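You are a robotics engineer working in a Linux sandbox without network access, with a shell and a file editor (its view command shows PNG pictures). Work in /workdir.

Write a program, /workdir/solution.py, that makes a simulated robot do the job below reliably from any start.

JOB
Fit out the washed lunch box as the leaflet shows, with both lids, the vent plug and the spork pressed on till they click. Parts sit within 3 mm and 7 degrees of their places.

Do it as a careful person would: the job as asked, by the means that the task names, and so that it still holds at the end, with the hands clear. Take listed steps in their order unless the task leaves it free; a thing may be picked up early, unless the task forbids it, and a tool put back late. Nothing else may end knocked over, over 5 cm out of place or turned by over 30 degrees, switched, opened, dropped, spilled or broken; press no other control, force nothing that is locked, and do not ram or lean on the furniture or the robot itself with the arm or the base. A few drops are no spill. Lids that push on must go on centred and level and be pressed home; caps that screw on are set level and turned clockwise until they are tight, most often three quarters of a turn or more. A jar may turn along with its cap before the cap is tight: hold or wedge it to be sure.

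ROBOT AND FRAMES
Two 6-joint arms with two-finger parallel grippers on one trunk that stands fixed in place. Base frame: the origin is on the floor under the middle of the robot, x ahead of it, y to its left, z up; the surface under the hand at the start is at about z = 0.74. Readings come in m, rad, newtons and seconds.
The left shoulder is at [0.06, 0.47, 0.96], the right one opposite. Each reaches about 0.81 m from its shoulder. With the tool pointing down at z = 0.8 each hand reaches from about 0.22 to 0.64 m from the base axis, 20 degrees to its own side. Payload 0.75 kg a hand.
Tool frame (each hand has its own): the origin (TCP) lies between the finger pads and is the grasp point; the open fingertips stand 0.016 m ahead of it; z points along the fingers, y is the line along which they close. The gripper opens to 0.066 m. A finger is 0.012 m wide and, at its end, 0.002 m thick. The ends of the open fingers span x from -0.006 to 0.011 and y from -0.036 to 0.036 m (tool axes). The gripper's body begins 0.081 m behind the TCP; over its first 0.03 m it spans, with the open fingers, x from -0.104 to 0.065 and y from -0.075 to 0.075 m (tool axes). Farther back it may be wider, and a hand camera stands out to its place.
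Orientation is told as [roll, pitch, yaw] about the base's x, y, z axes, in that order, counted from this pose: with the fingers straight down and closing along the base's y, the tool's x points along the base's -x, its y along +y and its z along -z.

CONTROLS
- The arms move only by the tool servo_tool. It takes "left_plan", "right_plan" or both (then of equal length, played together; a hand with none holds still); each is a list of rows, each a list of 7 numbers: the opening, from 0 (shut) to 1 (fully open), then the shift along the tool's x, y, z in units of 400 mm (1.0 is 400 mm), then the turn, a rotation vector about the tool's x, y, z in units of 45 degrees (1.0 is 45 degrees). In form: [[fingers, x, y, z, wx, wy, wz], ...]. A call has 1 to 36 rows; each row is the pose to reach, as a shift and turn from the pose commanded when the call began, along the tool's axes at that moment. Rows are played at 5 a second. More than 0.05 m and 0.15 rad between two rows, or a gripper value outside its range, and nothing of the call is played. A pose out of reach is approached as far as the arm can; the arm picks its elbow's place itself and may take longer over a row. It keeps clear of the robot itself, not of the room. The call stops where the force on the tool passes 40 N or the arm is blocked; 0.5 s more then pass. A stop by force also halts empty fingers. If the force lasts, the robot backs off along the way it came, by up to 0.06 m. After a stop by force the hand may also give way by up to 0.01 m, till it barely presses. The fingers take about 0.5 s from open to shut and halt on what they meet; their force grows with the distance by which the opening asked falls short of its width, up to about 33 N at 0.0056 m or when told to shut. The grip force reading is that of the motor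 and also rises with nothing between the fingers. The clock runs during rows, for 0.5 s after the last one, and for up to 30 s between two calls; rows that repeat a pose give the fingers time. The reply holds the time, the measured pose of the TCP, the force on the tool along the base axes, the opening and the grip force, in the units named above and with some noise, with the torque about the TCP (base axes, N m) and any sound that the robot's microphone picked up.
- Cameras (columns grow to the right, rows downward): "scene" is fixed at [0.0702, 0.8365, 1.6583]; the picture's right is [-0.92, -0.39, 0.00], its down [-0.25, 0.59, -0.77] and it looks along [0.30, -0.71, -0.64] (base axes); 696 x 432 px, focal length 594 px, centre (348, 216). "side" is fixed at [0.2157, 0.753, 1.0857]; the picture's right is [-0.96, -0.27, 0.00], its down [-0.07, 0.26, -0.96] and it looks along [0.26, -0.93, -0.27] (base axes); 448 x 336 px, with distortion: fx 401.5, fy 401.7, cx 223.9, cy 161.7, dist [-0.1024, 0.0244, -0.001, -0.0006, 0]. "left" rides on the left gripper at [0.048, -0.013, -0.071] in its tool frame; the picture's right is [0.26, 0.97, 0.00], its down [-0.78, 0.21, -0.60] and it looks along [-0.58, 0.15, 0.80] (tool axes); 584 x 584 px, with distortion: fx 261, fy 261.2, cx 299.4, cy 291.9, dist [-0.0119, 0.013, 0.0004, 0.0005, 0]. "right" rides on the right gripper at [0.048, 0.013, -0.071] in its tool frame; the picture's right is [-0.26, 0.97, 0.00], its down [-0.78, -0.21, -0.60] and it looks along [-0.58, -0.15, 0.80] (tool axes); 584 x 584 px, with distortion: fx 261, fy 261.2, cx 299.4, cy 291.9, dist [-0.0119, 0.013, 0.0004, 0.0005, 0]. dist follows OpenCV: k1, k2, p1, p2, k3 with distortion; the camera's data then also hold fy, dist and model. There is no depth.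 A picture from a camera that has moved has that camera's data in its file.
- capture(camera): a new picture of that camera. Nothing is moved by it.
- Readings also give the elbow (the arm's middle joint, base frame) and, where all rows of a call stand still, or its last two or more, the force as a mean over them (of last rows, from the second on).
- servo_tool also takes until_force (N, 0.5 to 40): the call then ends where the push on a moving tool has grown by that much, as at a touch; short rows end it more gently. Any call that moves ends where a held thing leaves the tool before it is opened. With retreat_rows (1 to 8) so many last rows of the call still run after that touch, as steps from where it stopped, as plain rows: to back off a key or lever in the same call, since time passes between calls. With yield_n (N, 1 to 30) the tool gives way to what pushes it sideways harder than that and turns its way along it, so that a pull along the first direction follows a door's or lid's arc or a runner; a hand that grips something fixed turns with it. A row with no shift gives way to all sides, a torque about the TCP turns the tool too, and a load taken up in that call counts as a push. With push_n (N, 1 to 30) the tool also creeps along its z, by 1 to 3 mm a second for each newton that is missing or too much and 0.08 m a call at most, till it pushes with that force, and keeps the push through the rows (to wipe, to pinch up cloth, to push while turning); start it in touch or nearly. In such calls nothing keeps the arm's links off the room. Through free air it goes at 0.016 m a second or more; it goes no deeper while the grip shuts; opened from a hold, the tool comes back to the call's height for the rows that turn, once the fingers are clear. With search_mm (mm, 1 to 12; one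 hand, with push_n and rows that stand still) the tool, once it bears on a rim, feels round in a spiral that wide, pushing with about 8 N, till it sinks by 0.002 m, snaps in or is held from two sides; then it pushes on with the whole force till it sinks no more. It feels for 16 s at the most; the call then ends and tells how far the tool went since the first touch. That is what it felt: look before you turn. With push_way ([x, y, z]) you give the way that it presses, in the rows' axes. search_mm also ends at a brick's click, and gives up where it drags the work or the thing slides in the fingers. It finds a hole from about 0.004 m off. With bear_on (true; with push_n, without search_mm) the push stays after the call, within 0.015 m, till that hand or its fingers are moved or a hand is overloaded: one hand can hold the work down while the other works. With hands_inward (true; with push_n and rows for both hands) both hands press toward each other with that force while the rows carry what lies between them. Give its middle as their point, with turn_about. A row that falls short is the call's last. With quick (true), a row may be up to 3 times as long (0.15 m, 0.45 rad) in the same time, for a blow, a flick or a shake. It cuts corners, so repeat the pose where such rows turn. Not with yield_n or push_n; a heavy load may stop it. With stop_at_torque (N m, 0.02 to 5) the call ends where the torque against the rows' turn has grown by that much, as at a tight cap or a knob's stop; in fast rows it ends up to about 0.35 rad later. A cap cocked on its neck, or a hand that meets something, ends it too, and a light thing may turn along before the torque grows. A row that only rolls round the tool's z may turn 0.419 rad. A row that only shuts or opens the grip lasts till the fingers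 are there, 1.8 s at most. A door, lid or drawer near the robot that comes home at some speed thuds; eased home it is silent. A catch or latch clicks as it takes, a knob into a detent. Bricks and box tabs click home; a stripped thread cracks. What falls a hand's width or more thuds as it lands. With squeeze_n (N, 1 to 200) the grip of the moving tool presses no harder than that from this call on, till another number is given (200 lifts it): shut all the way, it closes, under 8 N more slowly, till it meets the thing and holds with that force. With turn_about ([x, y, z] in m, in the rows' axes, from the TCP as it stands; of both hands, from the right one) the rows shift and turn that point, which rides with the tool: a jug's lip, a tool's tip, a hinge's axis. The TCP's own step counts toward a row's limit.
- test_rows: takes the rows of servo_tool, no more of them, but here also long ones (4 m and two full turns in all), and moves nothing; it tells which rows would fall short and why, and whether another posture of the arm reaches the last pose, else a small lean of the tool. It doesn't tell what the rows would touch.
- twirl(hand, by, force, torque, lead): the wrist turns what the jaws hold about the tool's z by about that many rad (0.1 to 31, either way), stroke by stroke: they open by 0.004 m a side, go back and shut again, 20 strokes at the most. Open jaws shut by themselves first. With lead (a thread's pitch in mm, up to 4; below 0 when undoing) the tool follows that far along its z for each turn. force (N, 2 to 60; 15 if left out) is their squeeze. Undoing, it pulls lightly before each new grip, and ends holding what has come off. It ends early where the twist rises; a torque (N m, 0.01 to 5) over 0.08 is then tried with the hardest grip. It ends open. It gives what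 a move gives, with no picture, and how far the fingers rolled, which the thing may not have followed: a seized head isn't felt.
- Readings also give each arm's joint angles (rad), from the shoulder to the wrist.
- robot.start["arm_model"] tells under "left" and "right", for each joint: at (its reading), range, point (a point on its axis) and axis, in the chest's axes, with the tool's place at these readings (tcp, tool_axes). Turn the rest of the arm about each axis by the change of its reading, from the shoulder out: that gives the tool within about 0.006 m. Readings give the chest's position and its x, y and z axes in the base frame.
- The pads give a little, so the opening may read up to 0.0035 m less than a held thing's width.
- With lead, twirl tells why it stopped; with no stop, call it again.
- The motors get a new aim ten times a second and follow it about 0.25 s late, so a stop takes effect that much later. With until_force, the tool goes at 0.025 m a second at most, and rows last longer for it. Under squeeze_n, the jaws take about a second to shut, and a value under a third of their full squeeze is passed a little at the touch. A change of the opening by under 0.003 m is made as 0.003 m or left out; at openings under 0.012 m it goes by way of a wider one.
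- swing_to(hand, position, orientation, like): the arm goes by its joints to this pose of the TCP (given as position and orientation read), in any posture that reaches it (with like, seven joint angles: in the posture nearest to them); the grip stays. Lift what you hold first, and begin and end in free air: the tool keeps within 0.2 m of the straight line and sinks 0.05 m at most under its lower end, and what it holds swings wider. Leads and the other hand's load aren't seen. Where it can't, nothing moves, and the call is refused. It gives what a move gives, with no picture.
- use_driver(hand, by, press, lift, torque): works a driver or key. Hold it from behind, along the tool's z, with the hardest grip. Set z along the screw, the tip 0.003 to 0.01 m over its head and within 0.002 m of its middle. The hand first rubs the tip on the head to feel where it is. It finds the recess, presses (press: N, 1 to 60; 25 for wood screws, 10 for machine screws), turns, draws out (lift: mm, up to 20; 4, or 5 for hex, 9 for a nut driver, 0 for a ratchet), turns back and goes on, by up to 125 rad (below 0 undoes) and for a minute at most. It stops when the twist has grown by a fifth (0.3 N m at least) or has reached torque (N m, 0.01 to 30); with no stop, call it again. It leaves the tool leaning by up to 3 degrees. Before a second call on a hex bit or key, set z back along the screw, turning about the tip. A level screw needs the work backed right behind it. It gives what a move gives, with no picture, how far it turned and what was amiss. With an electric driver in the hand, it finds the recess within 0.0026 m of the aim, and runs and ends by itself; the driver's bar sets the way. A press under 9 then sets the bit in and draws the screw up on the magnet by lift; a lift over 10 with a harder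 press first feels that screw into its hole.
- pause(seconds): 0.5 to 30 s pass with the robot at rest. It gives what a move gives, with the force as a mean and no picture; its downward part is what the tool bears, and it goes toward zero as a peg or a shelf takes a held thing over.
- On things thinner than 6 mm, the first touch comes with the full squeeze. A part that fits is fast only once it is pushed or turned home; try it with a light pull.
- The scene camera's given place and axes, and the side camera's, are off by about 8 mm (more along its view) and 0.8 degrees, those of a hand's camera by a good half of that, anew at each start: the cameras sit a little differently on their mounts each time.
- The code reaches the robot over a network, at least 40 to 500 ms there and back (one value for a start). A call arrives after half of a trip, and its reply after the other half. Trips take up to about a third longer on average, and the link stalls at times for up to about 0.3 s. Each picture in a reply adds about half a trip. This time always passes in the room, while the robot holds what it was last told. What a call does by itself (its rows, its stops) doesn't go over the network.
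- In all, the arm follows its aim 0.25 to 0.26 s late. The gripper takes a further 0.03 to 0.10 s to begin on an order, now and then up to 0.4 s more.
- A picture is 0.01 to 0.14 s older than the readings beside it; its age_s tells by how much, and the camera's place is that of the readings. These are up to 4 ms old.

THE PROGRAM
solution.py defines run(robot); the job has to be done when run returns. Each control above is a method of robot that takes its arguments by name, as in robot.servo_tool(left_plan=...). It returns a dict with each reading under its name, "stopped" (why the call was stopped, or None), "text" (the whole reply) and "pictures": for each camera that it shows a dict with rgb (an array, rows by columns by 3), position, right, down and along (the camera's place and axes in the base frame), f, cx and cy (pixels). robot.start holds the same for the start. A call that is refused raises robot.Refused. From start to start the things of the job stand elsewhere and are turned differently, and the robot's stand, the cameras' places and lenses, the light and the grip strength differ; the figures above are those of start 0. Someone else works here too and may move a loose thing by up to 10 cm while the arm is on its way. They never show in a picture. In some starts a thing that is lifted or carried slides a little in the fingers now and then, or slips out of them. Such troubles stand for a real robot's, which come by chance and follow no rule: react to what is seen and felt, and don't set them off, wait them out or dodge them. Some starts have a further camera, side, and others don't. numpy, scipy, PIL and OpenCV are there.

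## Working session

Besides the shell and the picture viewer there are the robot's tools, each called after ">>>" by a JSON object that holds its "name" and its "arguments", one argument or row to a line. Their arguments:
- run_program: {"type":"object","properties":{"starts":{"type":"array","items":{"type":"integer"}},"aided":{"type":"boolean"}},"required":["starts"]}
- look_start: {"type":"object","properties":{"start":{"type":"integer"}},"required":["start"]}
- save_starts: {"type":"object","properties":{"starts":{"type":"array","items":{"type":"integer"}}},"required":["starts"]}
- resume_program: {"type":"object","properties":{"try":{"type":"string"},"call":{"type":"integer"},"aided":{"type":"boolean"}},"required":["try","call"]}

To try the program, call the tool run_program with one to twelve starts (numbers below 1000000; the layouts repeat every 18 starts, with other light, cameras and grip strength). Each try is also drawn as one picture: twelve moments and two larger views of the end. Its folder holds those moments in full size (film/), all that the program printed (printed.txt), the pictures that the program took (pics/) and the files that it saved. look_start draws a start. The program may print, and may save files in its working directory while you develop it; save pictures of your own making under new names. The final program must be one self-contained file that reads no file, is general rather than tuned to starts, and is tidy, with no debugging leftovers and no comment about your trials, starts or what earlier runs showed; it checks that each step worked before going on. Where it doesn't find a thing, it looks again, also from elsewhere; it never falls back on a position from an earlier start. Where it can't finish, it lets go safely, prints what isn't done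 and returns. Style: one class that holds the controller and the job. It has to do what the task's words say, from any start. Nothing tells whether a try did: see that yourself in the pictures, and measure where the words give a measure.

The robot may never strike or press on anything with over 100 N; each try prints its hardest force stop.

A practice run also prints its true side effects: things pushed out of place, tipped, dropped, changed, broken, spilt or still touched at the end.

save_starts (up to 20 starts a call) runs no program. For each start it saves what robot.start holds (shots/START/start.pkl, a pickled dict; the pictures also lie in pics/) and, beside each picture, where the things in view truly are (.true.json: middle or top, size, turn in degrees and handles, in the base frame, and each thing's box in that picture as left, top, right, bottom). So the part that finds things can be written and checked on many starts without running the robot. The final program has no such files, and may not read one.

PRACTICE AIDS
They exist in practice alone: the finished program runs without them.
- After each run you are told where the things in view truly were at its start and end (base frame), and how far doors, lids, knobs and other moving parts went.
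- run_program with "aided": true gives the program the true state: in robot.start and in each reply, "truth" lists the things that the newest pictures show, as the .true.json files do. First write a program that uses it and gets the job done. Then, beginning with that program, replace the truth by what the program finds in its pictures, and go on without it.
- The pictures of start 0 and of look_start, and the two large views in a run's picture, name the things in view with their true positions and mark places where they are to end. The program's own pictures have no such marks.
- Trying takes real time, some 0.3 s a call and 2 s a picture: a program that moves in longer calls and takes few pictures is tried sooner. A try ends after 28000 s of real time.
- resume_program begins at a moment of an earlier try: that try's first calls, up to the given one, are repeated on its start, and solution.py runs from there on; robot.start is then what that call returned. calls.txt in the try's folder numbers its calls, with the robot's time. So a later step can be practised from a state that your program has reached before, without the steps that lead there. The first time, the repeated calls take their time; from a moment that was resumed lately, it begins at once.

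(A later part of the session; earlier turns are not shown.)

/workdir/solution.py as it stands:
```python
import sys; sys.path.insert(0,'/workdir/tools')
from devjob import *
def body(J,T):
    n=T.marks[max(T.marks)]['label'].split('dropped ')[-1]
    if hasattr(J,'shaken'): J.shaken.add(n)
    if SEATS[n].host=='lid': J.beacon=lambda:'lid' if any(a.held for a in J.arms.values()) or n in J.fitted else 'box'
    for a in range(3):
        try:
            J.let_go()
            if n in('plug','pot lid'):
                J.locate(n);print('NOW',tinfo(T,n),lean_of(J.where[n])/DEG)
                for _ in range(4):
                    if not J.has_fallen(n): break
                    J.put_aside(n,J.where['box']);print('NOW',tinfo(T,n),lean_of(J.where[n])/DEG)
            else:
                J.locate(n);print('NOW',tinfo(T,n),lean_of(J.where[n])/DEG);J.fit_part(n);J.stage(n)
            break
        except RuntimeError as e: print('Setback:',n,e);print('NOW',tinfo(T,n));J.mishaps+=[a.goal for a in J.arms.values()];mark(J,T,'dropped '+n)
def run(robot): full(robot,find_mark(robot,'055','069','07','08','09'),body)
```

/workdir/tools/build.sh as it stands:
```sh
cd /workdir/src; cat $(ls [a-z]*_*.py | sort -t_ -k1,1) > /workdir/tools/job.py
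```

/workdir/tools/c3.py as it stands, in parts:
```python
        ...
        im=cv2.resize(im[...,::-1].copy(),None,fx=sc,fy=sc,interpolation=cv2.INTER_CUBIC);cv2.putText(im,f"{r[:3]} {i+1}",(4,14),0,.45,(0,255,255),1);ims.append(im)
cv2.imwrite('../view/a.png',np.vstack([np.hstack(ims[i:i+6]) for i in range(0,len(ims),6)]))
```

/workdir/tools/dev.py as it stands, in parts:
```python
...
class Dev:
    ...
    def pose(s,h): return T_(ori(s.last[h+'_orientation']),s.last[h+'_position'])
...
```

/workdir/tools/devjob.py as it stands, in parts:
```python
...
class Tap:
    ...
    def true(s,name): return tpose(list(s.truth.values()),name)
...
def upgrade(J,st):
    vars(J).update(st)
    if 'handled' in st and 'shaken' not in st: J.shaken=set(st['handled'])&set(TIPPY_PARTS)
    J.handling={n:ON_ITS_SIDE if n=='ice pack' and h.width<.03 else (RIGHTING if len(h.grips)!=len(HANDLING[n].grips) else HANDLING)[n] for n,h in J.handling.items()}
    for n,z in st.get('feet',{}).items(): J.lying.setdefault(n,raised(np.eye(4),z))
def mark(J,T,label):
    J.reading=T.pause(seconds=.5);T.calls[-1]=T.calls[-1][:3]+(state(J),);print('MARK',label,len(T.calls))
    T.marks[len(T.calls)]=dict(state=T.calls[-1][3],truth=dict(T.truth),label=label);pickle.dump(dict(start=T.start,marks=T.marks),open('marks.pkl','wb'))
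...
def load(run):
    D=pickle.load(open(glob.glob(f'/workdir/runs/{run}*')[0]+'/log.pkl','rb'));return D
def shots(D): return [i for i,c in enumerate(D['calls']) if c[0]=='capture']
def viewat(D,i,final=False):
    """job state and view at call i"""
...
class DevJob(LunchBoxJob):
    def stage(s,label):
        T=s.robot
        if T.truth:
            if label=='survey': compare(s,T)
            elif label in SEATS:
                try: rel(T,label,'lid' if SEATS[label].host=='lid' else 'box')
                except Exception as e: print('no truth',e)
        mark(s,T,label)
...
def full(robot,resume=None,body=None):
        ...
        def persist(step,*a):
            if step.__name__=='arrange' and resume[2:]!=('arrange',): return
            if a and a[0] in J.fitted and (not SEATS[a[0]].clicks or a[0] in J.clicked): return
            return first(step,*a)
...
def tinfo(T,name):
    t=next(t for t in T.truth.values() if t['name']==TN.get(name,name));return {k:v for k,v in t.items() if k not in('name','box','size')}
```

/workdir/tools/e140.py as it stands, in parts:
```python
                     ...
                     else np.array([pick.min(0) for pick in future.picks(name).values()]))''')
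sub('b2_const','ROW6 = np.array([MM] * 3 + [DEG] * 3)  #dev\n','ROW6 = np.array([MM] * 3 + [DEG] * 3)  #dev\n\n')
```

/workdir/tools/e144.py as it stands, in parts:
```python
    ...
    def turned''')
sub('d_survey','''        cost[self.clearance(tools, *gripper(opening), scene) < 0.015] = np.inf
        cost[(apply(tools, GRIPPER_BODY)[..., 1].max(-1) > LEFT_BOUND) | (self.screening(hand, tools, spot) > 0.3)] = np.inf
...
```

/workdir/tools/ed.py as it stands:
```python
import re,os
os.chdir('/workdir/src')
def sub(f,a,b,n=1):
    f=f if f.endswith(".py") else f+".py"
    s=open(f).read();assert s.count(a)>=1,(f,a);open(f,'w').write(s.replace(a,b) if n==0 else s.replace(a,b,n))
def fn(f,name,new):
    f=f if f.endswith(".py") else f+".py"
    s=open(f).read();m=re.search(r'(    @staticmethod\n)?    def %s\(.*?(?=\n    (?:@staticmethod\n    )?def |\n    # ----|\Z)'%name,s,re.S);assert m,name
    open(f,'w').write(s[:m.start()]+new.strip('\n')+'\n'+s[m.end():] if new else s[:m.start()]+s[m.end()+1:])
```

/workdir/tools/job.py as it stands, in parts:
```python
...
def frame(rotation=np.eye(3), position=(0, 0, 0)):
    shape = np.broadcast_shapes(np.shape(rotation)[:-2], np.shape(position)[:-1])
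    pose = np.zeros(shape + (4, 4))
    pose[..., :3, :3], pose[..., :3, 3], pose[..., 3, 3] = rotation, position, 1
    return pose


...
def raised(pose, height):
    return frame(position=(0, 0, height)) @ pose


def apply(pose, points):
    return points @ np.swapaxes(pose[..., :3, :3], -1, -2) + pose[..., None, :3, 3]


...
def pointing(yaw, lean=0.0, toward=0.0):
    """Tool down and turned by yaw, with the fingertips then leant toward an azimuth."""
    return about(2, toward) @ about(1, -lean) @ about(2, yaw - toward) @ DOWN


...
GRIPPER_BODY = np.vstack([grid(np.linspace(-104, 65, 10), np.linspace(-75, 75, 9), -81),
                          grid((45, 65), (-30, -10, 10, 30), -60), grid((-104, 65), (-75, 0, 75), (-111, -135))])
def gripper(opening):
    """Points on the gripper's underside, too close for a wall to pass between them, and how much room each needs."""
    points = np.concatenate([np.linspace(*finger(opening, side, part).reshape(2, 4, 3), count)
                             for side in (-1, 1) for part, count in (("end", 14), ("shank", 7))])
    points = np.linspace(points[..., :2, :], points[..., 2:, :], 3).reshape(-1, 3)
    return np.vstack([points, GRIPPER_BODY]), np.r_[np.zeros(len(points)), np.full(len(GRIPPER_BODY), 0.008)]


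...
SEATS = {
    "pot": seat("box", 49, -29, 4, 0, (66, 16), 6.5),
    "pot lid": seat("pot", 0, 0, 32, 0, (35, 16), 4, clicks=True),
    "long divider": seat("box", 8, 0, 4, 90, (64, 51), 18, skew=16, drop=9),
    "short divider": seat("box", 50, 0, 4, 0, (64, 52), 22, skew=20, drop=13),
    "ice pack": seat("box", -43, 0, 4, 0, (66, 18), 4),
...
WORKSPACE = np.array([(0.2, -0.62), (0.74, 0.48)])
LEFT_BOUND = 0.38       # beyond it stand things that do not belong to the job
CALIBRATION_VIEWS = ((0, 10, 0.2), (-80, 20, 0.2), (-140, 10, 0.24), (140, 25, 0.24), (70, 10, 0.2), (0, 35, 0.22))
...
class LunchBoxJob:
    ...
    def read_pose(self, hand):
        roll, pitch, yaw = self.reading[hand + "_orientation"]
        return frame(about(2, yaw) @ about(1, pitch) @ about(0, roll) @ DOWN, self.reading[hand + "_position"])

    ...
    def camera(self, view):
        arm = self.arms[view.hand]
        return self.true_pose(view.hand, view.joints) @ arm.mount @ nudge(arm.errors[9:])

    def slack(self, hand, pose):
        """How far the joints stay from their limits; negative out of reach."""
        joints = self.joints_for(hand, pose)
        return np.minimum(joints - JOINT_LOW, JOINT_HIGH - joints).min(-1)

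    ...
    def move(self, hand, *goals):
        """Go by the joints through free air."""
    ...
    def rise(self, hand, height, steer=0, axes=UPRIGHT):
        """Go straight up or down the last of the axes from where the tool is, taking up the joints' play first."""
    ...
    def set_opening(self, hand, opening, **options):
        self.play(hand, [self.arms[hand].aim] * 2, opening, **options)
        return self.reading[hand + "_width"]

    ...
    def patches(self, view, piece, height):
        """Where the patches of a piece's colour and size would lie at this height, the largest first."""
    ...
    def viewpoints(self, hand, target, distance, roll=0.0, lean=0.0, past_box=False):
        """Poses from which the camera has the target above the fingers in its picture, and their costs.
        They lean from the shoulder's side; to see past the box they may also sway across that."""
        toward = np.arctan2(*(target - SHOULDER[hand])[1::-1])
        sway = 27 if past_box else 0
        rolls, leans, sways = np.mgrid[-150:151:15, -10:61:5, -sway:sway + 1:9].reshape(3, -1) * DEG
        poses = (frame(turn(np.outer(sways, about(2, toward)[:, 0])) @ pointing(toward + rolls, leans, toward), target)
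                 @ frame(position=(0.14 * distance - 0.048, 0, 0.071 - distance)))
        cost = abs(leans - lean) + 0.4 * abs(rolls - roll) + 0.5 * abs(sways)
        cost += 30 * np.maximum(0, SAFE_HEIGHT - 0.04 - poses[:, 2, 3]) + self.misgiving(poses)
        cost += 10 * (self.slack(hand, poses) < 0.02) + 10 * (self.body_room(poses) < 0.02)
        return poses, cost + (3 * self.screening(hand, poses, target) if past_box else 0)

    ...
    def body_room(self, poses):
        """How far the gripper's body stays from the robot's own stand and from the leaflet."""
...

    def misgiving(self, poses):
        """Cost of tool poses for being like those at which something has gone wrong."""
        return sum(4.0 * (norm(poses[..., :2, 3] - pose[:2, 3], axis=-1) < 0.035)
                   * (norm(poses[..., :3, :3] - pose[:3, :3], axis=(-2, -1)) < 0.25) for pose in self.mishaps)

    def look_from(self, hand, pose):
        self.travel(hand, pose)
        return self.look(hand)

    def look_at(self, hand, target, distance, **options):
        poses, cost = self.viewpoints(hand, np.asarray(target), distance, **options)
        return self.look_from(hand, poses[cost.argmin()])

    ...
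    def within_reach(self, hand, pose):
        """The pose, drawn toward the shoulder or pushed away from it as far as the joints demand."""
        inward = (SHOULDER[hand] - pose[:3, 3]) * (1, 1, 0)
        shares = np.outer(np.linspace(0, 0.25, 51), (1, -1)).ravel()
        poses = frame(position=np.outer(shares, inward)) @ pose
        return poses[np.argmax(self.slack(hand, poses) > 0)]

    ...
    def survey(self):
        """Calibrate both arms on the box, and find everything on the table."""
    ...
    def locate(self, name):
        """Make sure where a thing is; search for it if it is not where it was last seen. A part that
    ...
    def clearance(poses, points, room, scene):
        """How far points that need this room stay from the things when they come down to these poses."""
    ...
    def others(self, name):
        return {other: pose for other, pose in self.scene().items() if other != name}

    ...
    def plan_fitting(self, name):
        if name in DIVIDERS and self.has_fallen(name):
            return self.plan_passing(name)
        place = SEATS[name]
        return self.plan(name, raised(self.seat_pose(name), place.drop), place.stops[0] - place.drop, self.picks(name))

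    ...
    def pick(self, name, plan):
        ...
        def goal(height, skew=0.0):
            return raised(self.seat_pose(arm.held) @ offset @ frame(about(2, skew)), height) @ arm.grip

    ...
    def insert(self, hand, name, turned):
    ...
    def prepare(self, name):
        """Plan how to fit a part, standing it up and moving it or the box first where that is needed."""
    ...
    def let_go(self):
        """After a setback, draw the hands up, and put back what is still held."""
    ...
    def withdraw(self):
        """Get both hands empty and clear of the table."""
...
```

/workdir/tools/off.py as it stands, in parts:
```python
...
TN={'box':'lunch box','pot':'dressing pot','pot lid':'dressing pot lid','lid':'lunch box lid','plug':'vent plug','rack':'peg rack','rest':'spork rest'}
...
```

```bash
cd /workdir/runs; tail -12 086_start5/full.txt | cut -c1-200; cd ../tools; python - <<'E'
from devjob import *
D=load('085_start6')
last=None
for i,(n,kw,rec,st) in enumerate(D['calls']):
    for t in rec.get('truth') or []:
        if 'jug' in t['name']:
            if last is None or t['centre']!=last['centre'] or t['yaw']!=last['yaw']: print(i+1,t['centre'],t['yaw'],t['size'])
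            last=t
J=LunchBoxJob(SimpleNamespace(start=D['start']))
for i,(n,kw,rec,st) in enumerate(D['calls']):
    if 'left_position' in rec:
        J.reading=rec;p=J.read_pose('left');b=apply(p,np.vstack([GRIPPER_BODY,PAD[None]]))
        near=b[b[:,1]>.42]
        if len(near) and near[:,2].min()<.9: print(i+1,n,(p[:3,3]*1e3).round(),(near[near[:,2].argmin()]*1e3).round())
E
```

```text
[456]     down [ -1.    2.  -14.5   0.7   0.9   0.2] [-0.3, 0.5, 0.9]
[457]     down [ -0.    1.2 -12.3   0.5   0.6   0.3] [0.4, 0.8, -0.1]
[458]     down [-0.1  1.  -8.3  0.4  0.5  0.3] [-1.5, 1.0, 0.9]
[459]     down [-0.3  0.9 -8.1  0.5  0.5  0.1] [-2.4, 2.9, 5.5]
[460]   other 131 0.81 [-0.9 -0.3  0.4 -0.  -0.2  0. ]
[460] grip ice pack 112 0.69 [-0.8 -0.3  0.  -0.1 -0.1 -0.1] -0.27 
[460] sunk 0.7 [-0.3  0.9  0.1  0.5  0.5 -0.1]
[463] snaps 0
[465] track box 277 0.99 [-1.2 -0.4 -0.3  0.3 -0.2  0.1] [0.1 0.2 0.3 0.2 0.1 0. ] -0.12 
[465] measure ice pack 141 0.98 141 0.98 [ 1.1 -0.4  0.1 -0.  -0.1  0.2] [0.1 0.1 0.4 0.2 0.2 0.1]
TRUE ice pack [-42.   0.   4.] -179 tilt 0 [0.744, 0.766]
MARK ice pack 466
1 [0.37, 0.456, 0.774] -90.0 [0.189, 0.135, 0.068]
375 [0.369, 0.455, 0.777] -90.0 [0.189, 0.135, 0.068]
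376 [0.369, 0.454, 0.777] -90.0 [0.189, 0.135, 0.068]
377 [0.369, 0.455, 0.777] -90.0 [0.189, 0.135, 0.068]
379 [0.368, 0.454, 0.774] -89.0 [0.189, 0.135, 0.068]
369 servo_tool [344. 270. 874.] [356. 421. 882.]
371 servo_tool [344. 269. 859.] [355. 420. 867.]
372 servo_tool [344. 269. 845.] [355. 421. 853.]
373 servo_tool [344. 269. 829.] [355. 420. 837.]
374 servo_tool [343. 268. 814.] [280. 425. 822.]
375 servo_tool [345. 266. 811.] [278. 421. 819.]
376 servo_tool [345. 265. 811.] [278. 420. 819.]
377 servo_tool [346. 265. 811.] [429. 431. 831.]
378 servo_tool [346. 265. 810.] [278. 420. 819.]
379 servo_tool [346. 268. 853.] [277. 422. 864.]
```

```bash
cd /workdir; python - <<'E'
import glob,json,numpy as np,collections
rows=collections.defaultdict(dict)
for f in glob.glob('shots/*/pics/*.true.json'):
    s=int(f.split('/')[1]);d=json.load(open(f));d=d if isinstance(d,list) else d.get('things',d.get('truth'))
    for t in d:
        if 'centre' in t and 'size' in t: rows[t['name']][s]=t
for n,v in rows.items():
    a=[]
    for s,t in v.items():
        y=np.radians(t['yaw']);e=abs(np.sin(y))*t['size'][0]/2+abs(np.cos(y))*t['size'][1]/2
        a.append((t['centre'][0],t['centre'][1]-e,t['centre'][1]+e,t['centre'][2]+t['size'][2]/2))
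    a=np.array(a);print('%-22s n%2d x %.2f..%.2f ymin %.3f..%.3f ymax %.3f top %.3f'%(n,len(a),a[:,0].min(),a[:,0].max(),a[:,1].min(),a[:,1].max(),a[:,2].max(),a[:,3].max()))
E
```

```text
lunch box              n18 x 0.41..0.61 ymin -0.237..-0.086 ymax 0.071 top 0.800
dressing pot           n18 x 0.29..0.56 ymin -0.176..0.342 ymax 0.396 top 0.780
long divider           n18 x 0.45..0.63 ymin 0.004..0.142 ymax 0.252 top 0.798
short divider          n18 x 0.41..0.59 ymin 0.015..0.167 ymax 0.245 top 0.798
ice pack               n18 x 0.30..0.57 ymin -0.085..0.288 ymax 0.373 top 0.762
dressing pot lid       n18 x 0.30..0.61 ymin -0.136..0.250 ymax 0.300 top 0.752
lunch box lid          n18 x 0.47..0.64 ymin -0.521..-0.366 ymax -0.161 top 0.774
vent plug              n18 x 0.28..0.62 ymin -0.419..0.073 ymax 0.099 top 0.760
spork                  n18 x 0.30..0.43 ymin -0.453..-0.248 ymax -0.104 top 0.762
spork rest             n18 x 0.30..0.43 ymin -0.424..-0.221 ymax -0.121 top 0.752
peg rack               n16 x 0.43..0.61 ymin -0.013..0.130 ymax 0.272 top 0.770
leaflet                n 4 x 0.73..0.80 ymin -0.356..-0.220 ymax 0.218 top 1.006
juice jug              n 1 x 0.37..0.37 ymin 0.462..0.462 ymax 0.651 top 0.808
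```

```bash
cd /workdir/tools; cat > t42.py <<'E'
from devjob import *
import collections
rows=collections.defaultdict(dict)
for f in sorted(glob.glob('../runs/0[0-7]*/log.pkl')+glob.glob('../runs/085*/log.pkl'))[::-1]:
    s=int(f.split('start')[1].split('/')[0])%18
    if 'juice jug' in rows and s in rows['juice jug']: continue
    try: D=pickle.load(open(f,'rb'))
    except Exception: continue
    if not D['start'].get('truth'): continue
    for c in D['calls']:
        for t in c[2].get('truth') or []:
            if t['name'] not in list(TN.values())+list(SHAPES)+['spork rest']: rows[t['name']].setdefault(s,t)
for n,v in rows.items():
    print(n,len(v))
    for s,t in sorted(v.items()):
        y=np.radians(t['yaw']);e=abs(np.sin(y))*t['size'][0]/2+abs(np.cos(y))*t['size'][1]/2
        if t['centre'][1]-e<.5 and n!='leaflet': print('   ',s,t['centre'],t['size'],'ymin %.3f top %.3f'%(t['centre'][1]-e,t['centre'][2]+t['size'][2]/2))
E
timeout 550 python t42.py 2>&1 | head -70
```

```text
juice jug 14
    0 [0.37, 0.557, 0.774] [0.189, 0.135, 0.068] ymin 0.463 top 0.808
    1 [0.37, 0.506, 0.774] [0.189, 0.135, 0.068] ymin 0.411 top 0.808
    2 [0.42, 0.557, 0.774] [0.189, 0.135, 0.068] ymin 0.463 top 0.808
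    3 [0.37, 0.556, 0.774] [0.189, 0.135, 0.068] ymin 0.462 top 0.808
    4 [0.37, 0.556, 0.774] [0.189, 0.135, 0.068] ymin 0.462 top 0.808
    5 [0.37, 0.556, 0.774] [0.189, 0.135, 0.068] ymin 0.462 top 0.808
    6 [0.37, 0.456, 0.774] [0.189, 0.135, 0.068] ymin 0.362 top 0.808
    7 [0.37, 0.557, 0.774] [0.189, 0.135, 0.068] ymin 0.463 top 0.808
    9 [0.37, 0.557, 0.774] [0.189, 0.135, 0.068] ymin 0.463 top 0.808
    11 [0.37, 0.557, 0.774] [0.189, 0.135, 0.068] ymin 0.463 top 0.808
    12 [0.37, 0.556, 0.774] [0.189, 0.135, 0.068] ymin 0.462 top 0.808
    13 [0.37, 0.556, 0.774] [0.189, 0.135, 0.068] ymin 0.462 top 0.808
    14 [0.37, 0.556, 0.774] [0.189, 0.135, 0.068] ymin 0.462 top 0.808
    15 [0.37, 0.557, 0.774] [0.189, 0.135, 0.068] ymin 0.463 top 0.808
dust cover 14
    1 [0.545, 0.525, 0.778] [0.13, 0.13, 0.077] ymin 0.460 top 0.817
    6 [0.545, 0.475, 0.778] [0.13, 0.13, 0.077] ymin 0.410 top 0.817
leaflet 14
juicer motor base 13
drive spindle 1
```

```bash
cd /workdir/tools; cat > e145.py <<'E'
from ed import *
sub('b2_const','LEFT_BOUND = 0.38       # beyond it stand things that do not belong to the job','LEFT_BOUND, NEIGHBOURS_TOP = 0.38, 0.825        # beyond the bound stand things that do not belong to the job')
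fn('d_survey','misgiving','''
    def misgiving(self, poses):
        """Cost of tool poses for being like those at which something has gone wrong, or for bringing
        the gripper's body low over the neighbouring things."""
        _, y, z = np.moveaxis(apply(poses, GRIPPER_BODY), -1, 0)
        return 9.0 * ((y > LEFT_BOUND - 0.02) & (z < NEIGHBOURS_TOP)).any(-1) + sum(
            4.0 * (norm(poses[..., :2, 3] - pose[:2, 3], axis=-1) < 0.035)
            * (norm(poses[..., :3, :3] - pose[:3, :3], axis=(-2, -1)) < 0.25) for pose in self.mishaps)
''')
E
python e145.py; sh build.sh; cat > t43.py <<'E'
from devjob import *
import job
for f in sorted(glob.glob('../runs/08[12]*/marks.pkl')+glob.glob('../runs/079*/marks.pkl')):
    D=pickle.load(open(f,'rb'));out=[]
    for k,m in D['marks'].items():
        labels=['arrange']+list(SEATS)
        if m['label'] not in labels[:-1]: continue
        n=labels[labels.index(m['label'])+1]
        J=LunchBoxJob(SimpleNamespace(start=D['start']));upgrade(J,pickle.loads(m['state']));J.robot=SimpleNamespace(calls=[0])
        if n not in J.where or J.where[n][1,3]<.2: continue
        c=[]
        for top in (.825,0):
            job.NEIGHBOURS_TOP=top;p=J.plan_fitting(n);c.append(round(float(p.cost),1) if p else None)
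        if c[0]!=c[1]: out.append((n,round(J.where[n][1,3],2),c))
    if out: print(f.split('/')[2],out)
E
time python t43.py
```

```text
079_start90 [('pot lid', np.float64(0.32), [1.3, 1.2])]
real	0m8.846s
user	0m7.909s
sys	0m1.046s
```

```bash
cd /workdir/tools; cat > stub_plug.py <<'E'
import sys; sys.path.insert(0,'/workdir/tools')
from devjob import *
def near_box(J,hand,rng):
    """practice: let go of the held thing beside the box"""
    arm=J.arms[hand];name=arm.held;box=J.where['box']
    for _ in range(6000):
        d=rng.uniform(.014,.04);u=rng.uniform(-1,1);s=rng.choice((-1,1))
        p=apply(box,np.array([(u*.1,s*(.061+d),0) if rng.random()<.6 else (s*(.095+d),u*.065,0)]))[0]
        tool=frame(pointing(rng.uniform(-np.pi,np.pi),rng.uniform(15,50)*DEG,rng.uniform(-np.pi,np.pi)),p+(0,0,rng.uniform(.06,.1)))
        if tool[0,3]>.27 and J.slack(hand,tool)>.1 and J.slack(hand,raised(tool,.07))>.05 and J.body_room(tool)>.03 and J.clearance(tool[None],*gripper(.04),J.others(name))[0]>.008 and all(norm(q[:2,3]-p[:2])>.06 for n,q in J.where.items() if n!='box'): break
    else: raise RuntimeError('no tumble')
    J.move(hand,J.within_reach(hand,raised(arm.goal,.9-arm.goal[2,3])),J.within_reach(hand,raised(tool,.9-tool[2,3])),tool)
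    try: J.set_opening(hand,.04)
    except RuntimeError: pass
    J.rise(hand,.05);arm.goal=J.tool(hand);J.set_opening(hand,0);print('DROPPED',name);raise RuntimeError('dropped on purpose')
def ready(J,n): J.locate(n);return J.prepare(n)
def body(J,T):
    J.survey();J.persist(J.arrange)
    for n in list(SEATS)[:6]: J.persist(J.fit_part,n)
    mark(J,T,'lid');n='plug'
    rng=np.random.default_rng(int(abs(T.start['left_position'][0])*1e6))
    plan=J.persist(ready,J,n)
    for k in range(5):
        try: J.mishaps=[];J.pick(n,plan);near_box(J,plan.hand,rng)
        except RuntimeError as e: print('trouble:',e)
        J.let_go();J.look_at(plan.hand,J.where[n][:3,3],.3)
        t=tinfo(T,n);where=(inv(T.true('lid'))@T.true(n))[:2,3]/MM;mark(J,T,'dropped '+n);c=len(T.calls)
        try: plan=J.persist(ready,J,n);ok='done'
        except RuntimeError as e: ok='FAILED '+str(e)
        print('RESULT',n,'call',c,'tilt',t['tilt'],'z',t['foot_top_z'],'at',where.round(),ok,'tilt',tinfo(T,n)['tilt'],(inv(T.true('lid'))@T.true(n))[:2,3]/MM,'calls',len(T.calls)-c)
        if ok!='done': return
    J.persist(J.fit_part,n);J.stage(n);J.withdraw()
def run(robot): full(robot,None,body)
E
cp stub_plug.py ../solution.py
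```

```text
(no output)
```

>>> {"name": "run_program", "arguments": {
  "starts": [8,9,10,11,12,13,14,15],
  "aided": true
}}

```text
start 8: the program ran to its end; ended at 1749 s after 1054 calls; force stops 0; side effects: none; picture: runs/087_start8/film.png
truly, at the start (base frame, m): lunch box middle [0.497, -0.088, 0.77], turned -91.0 degrees; dressing pot middle [0.547, 0.231, 0.76], turned -55.0 degrees; long divider middle [0.627, 0.089, 0.774], turned -101.0 degrees; short divider middle [0.586, 0.097, 0.774], turned -101.0 degrees; ice pack middle [0.36, 0.187, 0.751], turned 155.0 degrees; dressing pot lid middle [0.356, -0.1, 0.746], turned -95.0 degrees; lunch box lid middle [0.568, -0.355, 0.757], turned 84.0 degrees; vent plug middle [0.386, 0.026, 0.75], turned -163.0 degrees; spork middle [0.333, -0.221, 0.757], turned -104.0 degrees; spork rest middle [0.334, -0.216, 0.746], turned -104.0 degrees; peg rack middle [0.608, 0.093, 0.755], turned -101.0 degrees; leaflet middle [0.797, -0.041, 0.873], turned -95.0 degrees
truly, at the end (base frame, m): lunch box middle [0.378, 0.006, 0.77], turned -166.0 degrees; dressing pot middle [0.323, 0.023, 0.764], turned -111.0 degrees; long divider middle [0.367, 0.004, 0.768], turned -76.0 degrees; short divider middle [0.329, -0.006, 0.768], turned 14.0 degrees; ice pack middle [0.419, 0.016, 0.755], turned -166.0 degrees; dressing pot lid middle [0.323, 0.023, 0.782], turned -66.0 degrees; lunch box lid middle [0.378, 0.006, 0.811], turned -166.0 degrees; vent plug middle [0.398, 0.093, 0.75], turned -96.0 degrees; spork middle [0.333, -0.221, 0.757], turned -104.0 degrees; peg rack middle [0.584, 0.105, 0.755], turned -78.0 degrees; spork rest middle [0.334, -0.216, 0.746], turned -104.0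 degrees; juice jug middle [0.37, 0.507, 0.774], turned -90.0 degrees; leaflet middle [0.797, -0.041, 0.873], turned -95.0 degrees; dust cover middle [0.545, 0.525, 0.778], turned -90.0 degrees
out of reach
Setback: the plug is out of reach
Setback: the plug is out of reach
Setback: the plug is out of reach
Setback: the plug is out of reach
Setback: the plug is out of reach
Setback: the plug is out of reach
Setback: the fingers did not close on the plug
Setback: the plug is out of reach
Setback: the plug is out of reach
Setback: the plug is out of reach
Setback: the plug is out of reach

start 9: the program ran to its end; ended at 1542 s after 1059 calls; force stops 0; side effects: none; picture: runs/087_start9/film.png
truly, at the start (base frame, m): lunch box middle [0.534, -0.117, 0.77], turned 108.0 degrees; dressing pot middle [0.287, 0.053, 0.76], turned -167.0 degrees; long divider middle [0.561, 0.163, 0.774], turned -100.0 degrees; short divider middle [0.521, 0.17, 0.774], turned -100.0 degrees; ice pack middle [0.437, 0.318, 0.751], turned 79.0 degrees; dressing pot lid middle [0.438, 0.069, 0.746], turned 35.0 degrees; lunch box lid middle [0.505, -0.392, 0.757], turned -172.0 degrees; vent plug middle [0.348, 0.009, 0.75], turned -65.0 degrees; spork middle [0.342, -0.241, 0.757], turned -93.0 degrees; peg rack middle [0.543, 0.166, 0.755], turned -100.0 degrees; spork rest middle [0.342, -0.236, 0.746], turned -93.0 degrees
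truly, at the end (base frame, m): lunch box middle [0.324, 0.029, 0.77], turned 91.0 degrees; dressing pot middle [0.352, 0.078, 0.764], turned -84.0 degrees; long divider middle [0.324, 0.04, 0.768], turned -179.0 degrees; short divider middle [0.323, 0.079, 0.768], turned -89.0 degrees; ice pack middle [0.325, -0.013, 0.755], turned 91.0 degrees; dressing pot lid middle [0.352, 0.078, 0.782], turned 52.0 degrees; lunch box lid middle [0.324, 0.029, 0.811], turned 91.0 degrees; vent plug middle [0.288, 0.028, 0.815], turned 170.0 degrees; spork middle [0.342, -0.241, 0.757], turned -93.0 degrees; juice jug middle [0.37, 0.557, 0.774], turned -90.0 degrees; dust cover middle [0.545, 0.575, 0.778], turned -90.0 degrees; spork rest middle [0.342, -0.236, 0.746], turned -93.0 degrees; peg rack middle [0.544, 0.166, 0.755], turned -99.0 degrees

start 10: the program ran to its end; ended at 1705 s after 1089 calls; force stops 0; side effects: none; picture: runs/087_start10/film.png
truly, at the start (base frame, m): lunch box middle [0.509, -0.091, 0.77], turned -179.0 degrees; dressing pot middle [0.318, 0.125, 0.76], turned 62.0 degrees; long divider middle [0.577, 0.12, 0.774], turned -104.0 degrees; short divider middle [0.537, 0.129, 0.774], turned -104.0 degrees; ice pack middle [0.428, 0.322, 0.751], turned 163.0 degrees; dressing pot lid middle [0.329, 0.021, 0.746], turned -21.0 degrees; lunch box lid middle [0.481, -0.3, 0.757], turned -88.0 degrees; vent plug middle [0.36, -0.051, 0.75], turned -153.0 degrees; spork middle [0.326, -0.249, 0.757], turned -78.0 degrees; spork rest middle [0.325, -0.244, 0.746], turned -78.0 degrees; peg rack middle [0.559, 0.124, 0.755], turned -104.0 degrees
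truly, at the end (base frame, m): lunch box middle [0.381, 0.01, 0.77], turned -151.0 degrees; dressing pot middle [0.324, 0.012, 0.764], turned 63.0 degrees; long divider middle [0.371, 0.005, 0.768], turned -61.0 degrees; short divider middle [0.338, -0.013, 0.768], turned -151.0 degrees; ice pack middle [0.418, 0.031, 0.755], turned 28.0 degrees; dressing pot lid middle [0.324, 0.012, 0.782], turned -16.0 degrees; lunch box lid middle [0.381, 0.01, 0.811], turned -151.0 degrees; vent plug middle [0.398, -0.021, 0.814], turned -130.0 degrees; spork middle [0.326, -0.249, 0.757], turned -78.0 degrees; juice jug middle [0.37, 0.556, 0.774], turned -90.0 degrees; dust cover middle [0.545, 0.575, 0.778], turned -90.0 degrees; spork rest middle [0.325, -0.244, 0.746], turned -78.0 degrees

start 11: the program ran to its end; ended at 1611 s after 1106 calls; force stops 0; side effects: none; picture: runs/087_start11/film.png
truly, at the start (base frame, m): lunch box middle [0.454, -0.072, 0.77], turned -85.0 degrees; dressing pot middle [0.332, -0.114, 0.76], turned 94.0 degrees; long divider middle [0.587, 0.125, 0.774], turned -93.0 degrees; short divider middle [0.546, 0.127, 0.774], turned -93.0 degrees; ice pack middle [0.469, 0.274, 0.751], turned 145.0 degrees; dressing pot lid middle [0.303, -0.017, 0.746], turned 175.0 degrees; lunch box lid middle [0.519, -0.356, 0.757], turned 103.0 degrees; vent plug middle [0.485, -0.201, 0.75], turned -23.0 degrees; spork middle [0.351, -0.24, 0.757], turned -94.0 degrees; spork rest middle [0.352, -0.235, 0.746], turned -94.0 degrees
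truly, at the end (base frame, m): lunch box middle [0.323, 0.029, 0.77], turned -89.0 degrees; dressing pot middle [0.295, -0.021, 0.764], turned 45.0 degrees; long divider middle [0.323, 0.018, 0.768], turned 0.0 degrees; short divider middle [0.324, -0.021, 0.768], turned -89.0 degrees; ice pack middle [0.323, 0.07, 0.755], turned 91.0 degrees; dressing pot lid middle [0.295, -0.021, 0.782], turned -115.0 degrees; lunch box lid middle [0.323, 0.029, 0.811], turned -89.0 degrees; vent plug middle [0.36, 0.029, 0.814], turned -131.0 degrees; spork middle [0.351, -0.24, 0.757], turned -94.0 degrees; juice jug middle [0.37, 0.557, 0.774], turned -90.0 degrees; dust cover middle [0.545, 0.575, 0.778], turned -90.0 degrees; spork rest middle [0.352, -0.235, 0.746], turned -94.0 degrees; juicer motor base middle [0.48, 0.775, 0.779], turned -90.0 degrees
Setback: the lid does not lie as expected
Setback: the plug is out of reach
Setback: the plug is out of reach

start 12: the program ran to its end; ended at 766 s after 551 calls; force stops 0; side effects: none; picture: runs/087_start12/film.png
truly, at the start (base frame, m): lunch box middle [0.422, -0.107, 0.77], turned 175.0 degrees; dressing pot middle [0.558, 0.024, 0.76], turned 113.0 degrees; long divider middle [0.456, 0.06, 0.774], turned -90.0 degrees; short divider middle [0.415, 0.059, 0.774], turned -90.0 degrees; ice pack middle [0.475, 0.194, 0.751], turned -23.0 degrees; dressing pot lid middle [0.336, 0.211, 0.746], turned -113.0 degrees; lunch box lid middle [0.627, -0.385, 0.757], turned 146.0 degrees; vent plug middle [0.308, -0.269, 0.75], turned -108.0 degrees; spork middle [0.414, -0.262, 0.757], turned -67.0 degrees; peg rack middle [0.437, 0.06, 0.755], turned -90.0 degrees; spork rest middle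 [0.412, -0.257, 0.746], turned -67.0 degrees; leaflet middle [0.785, -0.013, 0.873], turned -99.0 degrees
truly, at the end (base frame, m): lunch box middle [0.366, -0.074, 0.77], turned 165.0 degrees; dressing pot middle [0.327, -0.033, 0.764], turned 55.0 degrees; long divider middle [0.356, -0.071, 0.768], turned -105.0 degrees; short divider middle [0.318, -0.061, 0.768], turned -14.0 degrees; ice pack middle [0.407, -0.085, 0.755], turned -15.0 degrees; dressing pot lid middle [0.327, -0.033, 0.782], turned -169.0 degrees; lunch box lid middle [0.366, -0.074, 0.811], turned 165.0 degrees; vent plug middle [0.401, -0.169, 0.75], turned 147.0 degrees; spork middle [0.414, -0.262, 0.757], turned -67.0 degrees; spork rest middle [0.412, -0.257, 0.746], turned -67.0 degrees; juice jug middle [0.37, 0.556, 0.774], turned -90.0 degrees; peg rack middle [0.439, 0.059, 0.755], turned -89.0 degrees; dust cover middle [0.545, 0.575, 0.778], turned -90.0 degrees; leaflet middle [0.785, -0.013, 0.873], turned -99.0 degrees; juicer motor base middle [0.48, 0.775, 0.779], turned -90.0 degrees
Setback: the plug is out of reach
Setback: the plug is out of reach
Setback: the plug is out of reach
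Setback: the plug is out of reach
Setback: the plug is out of reach
Setback: the plug is out of reach
Setback: the plug is out of reach

start 13: the program ran to its end; ended at 1687 s after 1179 calls; force stops 0; side effects: none; picture: runs/087_start13/film.png
truly, at the start (base frame, m): lunch box middle [0.527, -0.129, 0.77], turned -85.0 degrees; dressing pot middle [0.307, -0.156, 0.76], turned 178.0 degrees; long divider middle [0.451, 0.134, 0.774], turned -71.0 degrees; short divider middle [0.412, 0.12, 0.774], turned -71.0 degrees; ice pack middle [0.364, -0.024, 0.751], turned -110.0 degrees; dressing pot lid middle [0.606, 0.048, 0.746], turned -38.0 degrees; lunch box lid middle [0.638, -0.382, 0.757], turned 9.0 degrees; vent plug middle [0.339, -0.102, 0.75], turned -150.0 degrees; spork middle [0.408, -0.198, 0.757], turned -93.0 degrees; peg rack middle [0.433, 0.128, 0.755], turned -71.0 degrees; spork rest middle [0.408, -0.193, 0.746], turned -93.0 degrees
truly, at the end (base frame, m): lunch box middle [0.377, -0.01, 0.77], turned 165.0 degrees; dressing pot middle [0.337, 0.031, 0.764], turned -166.0 degrees; long divider middle [0.366, -0.007, 0.768], turned -105.0 degrees; short divider middle [0.329, 0.003, 0.768], turned -15.0 degrees; ice pack middle [0.418, -0.021, 0.755], turned -15.0 degrees; dressing pot lid middle [0.337, 0.031, 0.782], turned -119.0 degrees; lunch box lid middle [0.377, -0.01, 0.811], turned 165.0 degrees; vent plug middle [0.367, -0.044, 0.814], turned 100.0 degrees; spork middle [0.408, -0.198, 0.757], turned -93.0 degrees; spork rest middle [0.408, -0.193, 0.746], turned -93.0 degrees; peg rack middle [0.433, 0.128, 0.755], turned -71.0 degrees
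Setback: the plug is out of reach
Setback: the plug is out of reach

start 14: the program ran to its end; ended at 1001 s after 618 calls; force stops 0; side effects: none; picture: runs/087_start14/film.png
truly, at the start (base frame, m): lunch box middle [0.462, -0.1, 0.77], turned -16.0 degrees; dressing pot middle [0.478, 0.089, 0.76], turned 50.0 degrees; long divider middle [0.605, 0.164, 0.774], turned -79.0 degrees; short divider middle [0.565, 0.156, 0.774], turned -79.0 degrees; ice pack middle [0.401, 0.184, 0.751], turned -96.0 degrees; dressing pot lid middle [0.439, 0.275, 0.746], turned -173.0 degrees; lunch box lid middle [0.544, -0.324, 0.757], turned 38.0 degrees; vent plug middle [0.343, -0.406, 0.75], turned -113.0 degrees; spork middle [0.378, -0.29, 0.757], turned -107.0 degrees; spork rest middle [0.379, -0.285, 0.746], turned -107.0 degrees; peg rack middle [0.587, 0.16, 0.755], turned -79.0 degrees
truly, at the end (base frame, m): lunch box middle [0.329, 0.029, 0.77], turned 91.0 degrees; dressing pot middle [0.358, 0.079, 0.764], turned 83.0 degrees; long divider middle [0.329, 0.04, 0.768], turned -180.0 degrees; short divider middle [0.329, 0.08, 0.768], turned -89.0 degrees; ice pack middle [0.33, -0.012, 0.755], turned -89.0 degrees; dressing pot lid middle [0.358, 0.079, 0.782], turned -152.0 degrees; lunch box lid middle [0.329, 0.029, 0.811], turned 90.0 degrees; vent plug middle [0.403, 0.002, 0.75], turned -109.0 degrees; spork middle [0.378, -0.29, 0.757], turned -107.0 degrees; juice jug middle [0.37, 0.556, 0.774], turned -90.0 degrees; spork rest middle [0.379, -0.285, 0.746], turned -107.0 degrees; juicer motor base middle [0.48, 0.775, 0.779], turned -90.0 degrees
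Setback: the plug is not to be found

start 15: the program ran to its end; ended at 1590 s after 1048 calls; force stops 0; side effects: none; picture: runs/087_start15/film.png
truly, at the start (base frame, m): lunch box middle [0.409, -0.071, 0.77], turned 153.0 degrees; dressing pot middle [0.335, 0.324, 0.76], turned 24.0 degrees; long divider middle [0.545, 0.168, 0.774], turned -65.0 degrees; short divider middle [0.507, 0.151, 0.774], turned -65.0 degrees; ice pack middle [0.297, 0.123, 0.751], turned 9.0 degrees; dressing pot lid middle [0.39, 0.14, 0.746], turned -150.0 degrees; lunch box lid middle [0.475, -0.352, 0.757], turned 96.0 degrees; vent plug middle [0.611, -0.097, 0.75], turned -93.0 degrees; spork middle [0.299, -0.267, 0.757], turned -92.0 degrees; spork rest middle [0.299, -0.262, 0.746], turned -92.0 degrees; peg rack middle [0.527, 0.16, 0.755], turned -65.0 degrees
truly, at the end (base frame, m): lunch box middle [0.358, -0.025, 0.77], turned -179.0 degrees; dressing pot middle [0.308, 0.004, 0.764], turned -37.0 degrees; long divider middle [0.346, -0.025, 0.768], turned -89.0 degrees; short divider middle [0.307, -0.026, 0.768], turned 1.0 degrees; ice pack middle [0.399, -0.025, 0.755], turned 1.0 degrees; dressing pot lid middle [0.308, 0.004, 0.782], turned -180.0 degrees; lunch box lid middle [0.358, -0.025, 0.811], turned -179.0 degrees; vent plug middle [0.358, -0.061, 0.814], turned 152.0 degrees; spork middle [0.299, -0.267, 0.757], turned -92.0 degrees; juice jug middle [0.37, 0.557, 0.774], turned -90.0 degrees; dust cover middle [0.545, 0.575, 0.778], turned -90.0 degrees; spork rest middle [0.299, -0.262, 0.746], turned -92.0 degrees; juicer motor base middle [0.48, 0.775, 0.779], turned -90.0 degrees; peg rack middle [0.527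, 0.16, 0.755], turned -66.0 degrees
Setback: the fingers do not get down beside the plug
Setback: the plug slipped out of the fingers
```

```bash
cd /workdir/runs; for s in 8 9 10 11 12 13 14 15; do echo == $s; grep "RESULT\|Traceback" 087_start$s/full.txt | cut -c1-170; done
```

```text
== 8
RESULT plug call 547 tilt 180 z [0.74, 0.76] at [  7. -74.] done tilt 0 [-250.4 -177.7] calls 158
RESULT plug call 726 tilt 180 z [0.74, 0.76] at [-137. -179.] done tilt 0 [-251.4 -177.5] calls 93
RESULT plug call 841 tilt 180 z [0.74, 0.76] at [-115. -179.] done tilt 0 [-251.2 -176.5] calls 90
RESULT plug call 954 tilt 90 z [0.738, 0.762] at [-45. -84.] FAILED too many setbacks tilt 90 [-40.5 -79.6] calls 100
== 9
RESULT plug call 521 tilt 57 z [0.735, 0.764] at [175. -65.] done tilt 0 [ 287.8 -186.1] calls 50
RESULT plug call 593 tilt 131 z [0.736, 0.77] at [ 258. -293.] done tilt 0 [-187.5 -196.8] calls 98
RESULT plug call 717 tilt 57 z [0.736, 0.763] at [-136.   -1.] done tilt 0 [-229.1 -174. ] calls 50
RESULT plug call 789 tilt 90 z [0.737, 0.763] at [  33. -100.] done tilt 0 [ 288.8 -184.1] calls 97
RESULT plug call 908 tilt 180 z [0.74, 0.76] at [110. -91.] done tilt 0 [-186.5 -196.8] calls 96
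== 10
RESULT plug call 528 tilt 180 z [0.74, 0.76] at [75. 96.] done tilt 0 [-58.  279.1] calls 93
RESULT plug call 642 tilt 180 z [0.74, 0.76] at [109.  79.] done tilt 0 [-58.  279.1] calls 87
RESULT plug call 750 tilt 90 z [0.738, 0.762] at [ 84. 106.] done tilt 0 [-59.7 280.1] calls 49
RESULT plug call 820 tilt 180 z [0.74, 0.76] at [ 54. 126.] done tilt 0 [-61.5 281. ] calls 97
RESULT plug call 943 tilt 180 z [0.74, 0.76] at [-59.  71.] done tilt 0 [-54.1 275.8] calls 91
== 11
RESULT plug call 482 tilt 180 z [0.74, 0.76] at [120.  -3.] done tilt 0 [176. 238.] calls 120
RESULT plug call 623 tilt 90 z [0.736, 0.764] at [126.  23.] done tilt 0 [236. 260.] calls 52
RESULT plug call 697 tilt 90 z [0.736, 0.764] at [134.  27.] done tilt 0 [177. 239.] calls 92
RESULT plug call 814 tilt 180 z [0.74, 0.76] at [56. 98.] done tilt 0 [175. 238.] calls 106
RESULT plug call 946 tilt 180 z [0.74, 0.76] at [ 43. 129.] done tilt 0 [174. 239.] calls 94
== 12
RESULT plug call 465 tilt 180 z [0.74, 0.76] at [-58.  83.] FAILED too many setbacks tilt 180 [-58.4  82.7] calls 86
== 13
RESULT plug call 468 tilt 180 z [0.74, 0.76] at [  7. 146.] done tilt 0 [-270.6  210.1] calls 262
RESULT plug call 753 tilt 0 z [0.74, 0.76] at [-115.  103.] done tilt 0 [-115.5  102.6] calls 10
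RESULT plug call 788 tilt 90 z [0.736, 0.764] at [-15.  99.] done tilt 0 [-270.9  211.1] calls 93
RESULT plug call 905 tilt 90 z [0.736, 0.764] at [-129.   82.] done tilt 0 [-269.9  211.3] calls 98
RESULT plug call 1027 tilt 180 z [0.74, 0.76] at [-236. -178.] done tilt 0 [  28.9 -289.4] calls 87
== 14
RESULT plug call 432 tilt 180 z [0.74, 0.76] at [ -78. -114.] done tilt 0 [-303. -259.] calls 99
RESULT plug call 552 tilt 90 z [0.738, 0.762] at [-27. -74.] FAILED the plug is not to be found tilt 90 [-27. -74.] calls 66
== 15
RESULT plug call 425 tilt 0 z [0.74, 0.76] at [-278.   18.] done tilt 0 [-156.7  135.8] calls 79
RESULT plug call 527 tilt 180 z [0.74, 0.76] at [-128.   48.] done tilt 0 [-51.6 253.9] calls 120
RESULT plug call 674 tilt 57 z [0.733, 0.766] at [-80.  82.] done tilt 0 [-213.6  255.8] calls 86
RESULT plug call 791 tilt 90 z [0.737, 0.763] at [-116.   82.] done tilt 0 [-215.5  257.8] calls 90
RESULT plug call 902 tilt 90 z [0.74, 0.76] at [-147.  -10.] done tilt 0 [   0.5 -143. ] calls 91
```

```bash
cd /workdir/runs; sed -n '/MARK dropped plug 552/,$p' 087_start14/full.txt | cut -c1-200 | head; cd ../tools; python - <<'E'
from devjob import *
D=load('087_start14');ims=[]
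for i in [k for k in shots(D) if k>552][:9]:
    J,v,tr=viewat(D,i)
    im=np.uint8(np.clip(v.image,0,255))[:500,:,::-1].copy();cv2.putText(im,str(i+1),(4,20),0,.7,(0,255,255),2);ims.append(cv2.resize(im,None,fx=.7,fy=.7))
    print(i+1,v.hand,(J.camera(v)[:3,3]*1e3).round(),(J.patches(v,SHAPES['plug'].fallen[0],TABLE+.015)*1e3).round().tolist())
cv2.imwrite('../view/a.png',np.vstack([np.hstack(ims[k:k+3]) for k in (0,3,6)]))
E
```

```text
MARK dropped plug 552
[560] study plug [399.8  -2.  752.3] [(28, 69, 69, 0, [0.63, 0.31, 0.46]), (27, 152, 152, 2, [0.57, 0.33, 0.51]), (25, 107, 107, 1, [0.45, 0.36, 0.58]), (24, 10, 0, 2, [0.51, 0.39, 0.47])]
Setback: the plug is not to be found
RESULT plug call 552 tilt 90 z [0.738, 0.762] at [-27. -74.] FAILED the plug is not to be found tilt 90 [-27. -74.] calls 66
554 right [ 369.  -57. 1036.] [[401.0, -3.0, 755.0]]
556 right [442. -91. 934.] [[400.0, -3.0, 755.0]]
558 right [376.  16. 954.] [[400.0, -2.0, 755.0]]
560 right [ 463. -132.  856.] [[401.0, -6.0, 755.0]]
562 right [ 435.  -57. 1040.] [[400.0, -3.0, 755.0]]
564 right [ 386.   11. 1038.] [[400.0, -2.0, 755.0]]
567 left [ 222.  346. 1078.] []
569 left [ 405.  318. 1071.] []
571 left [ 417.  113. 1072.] []
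```

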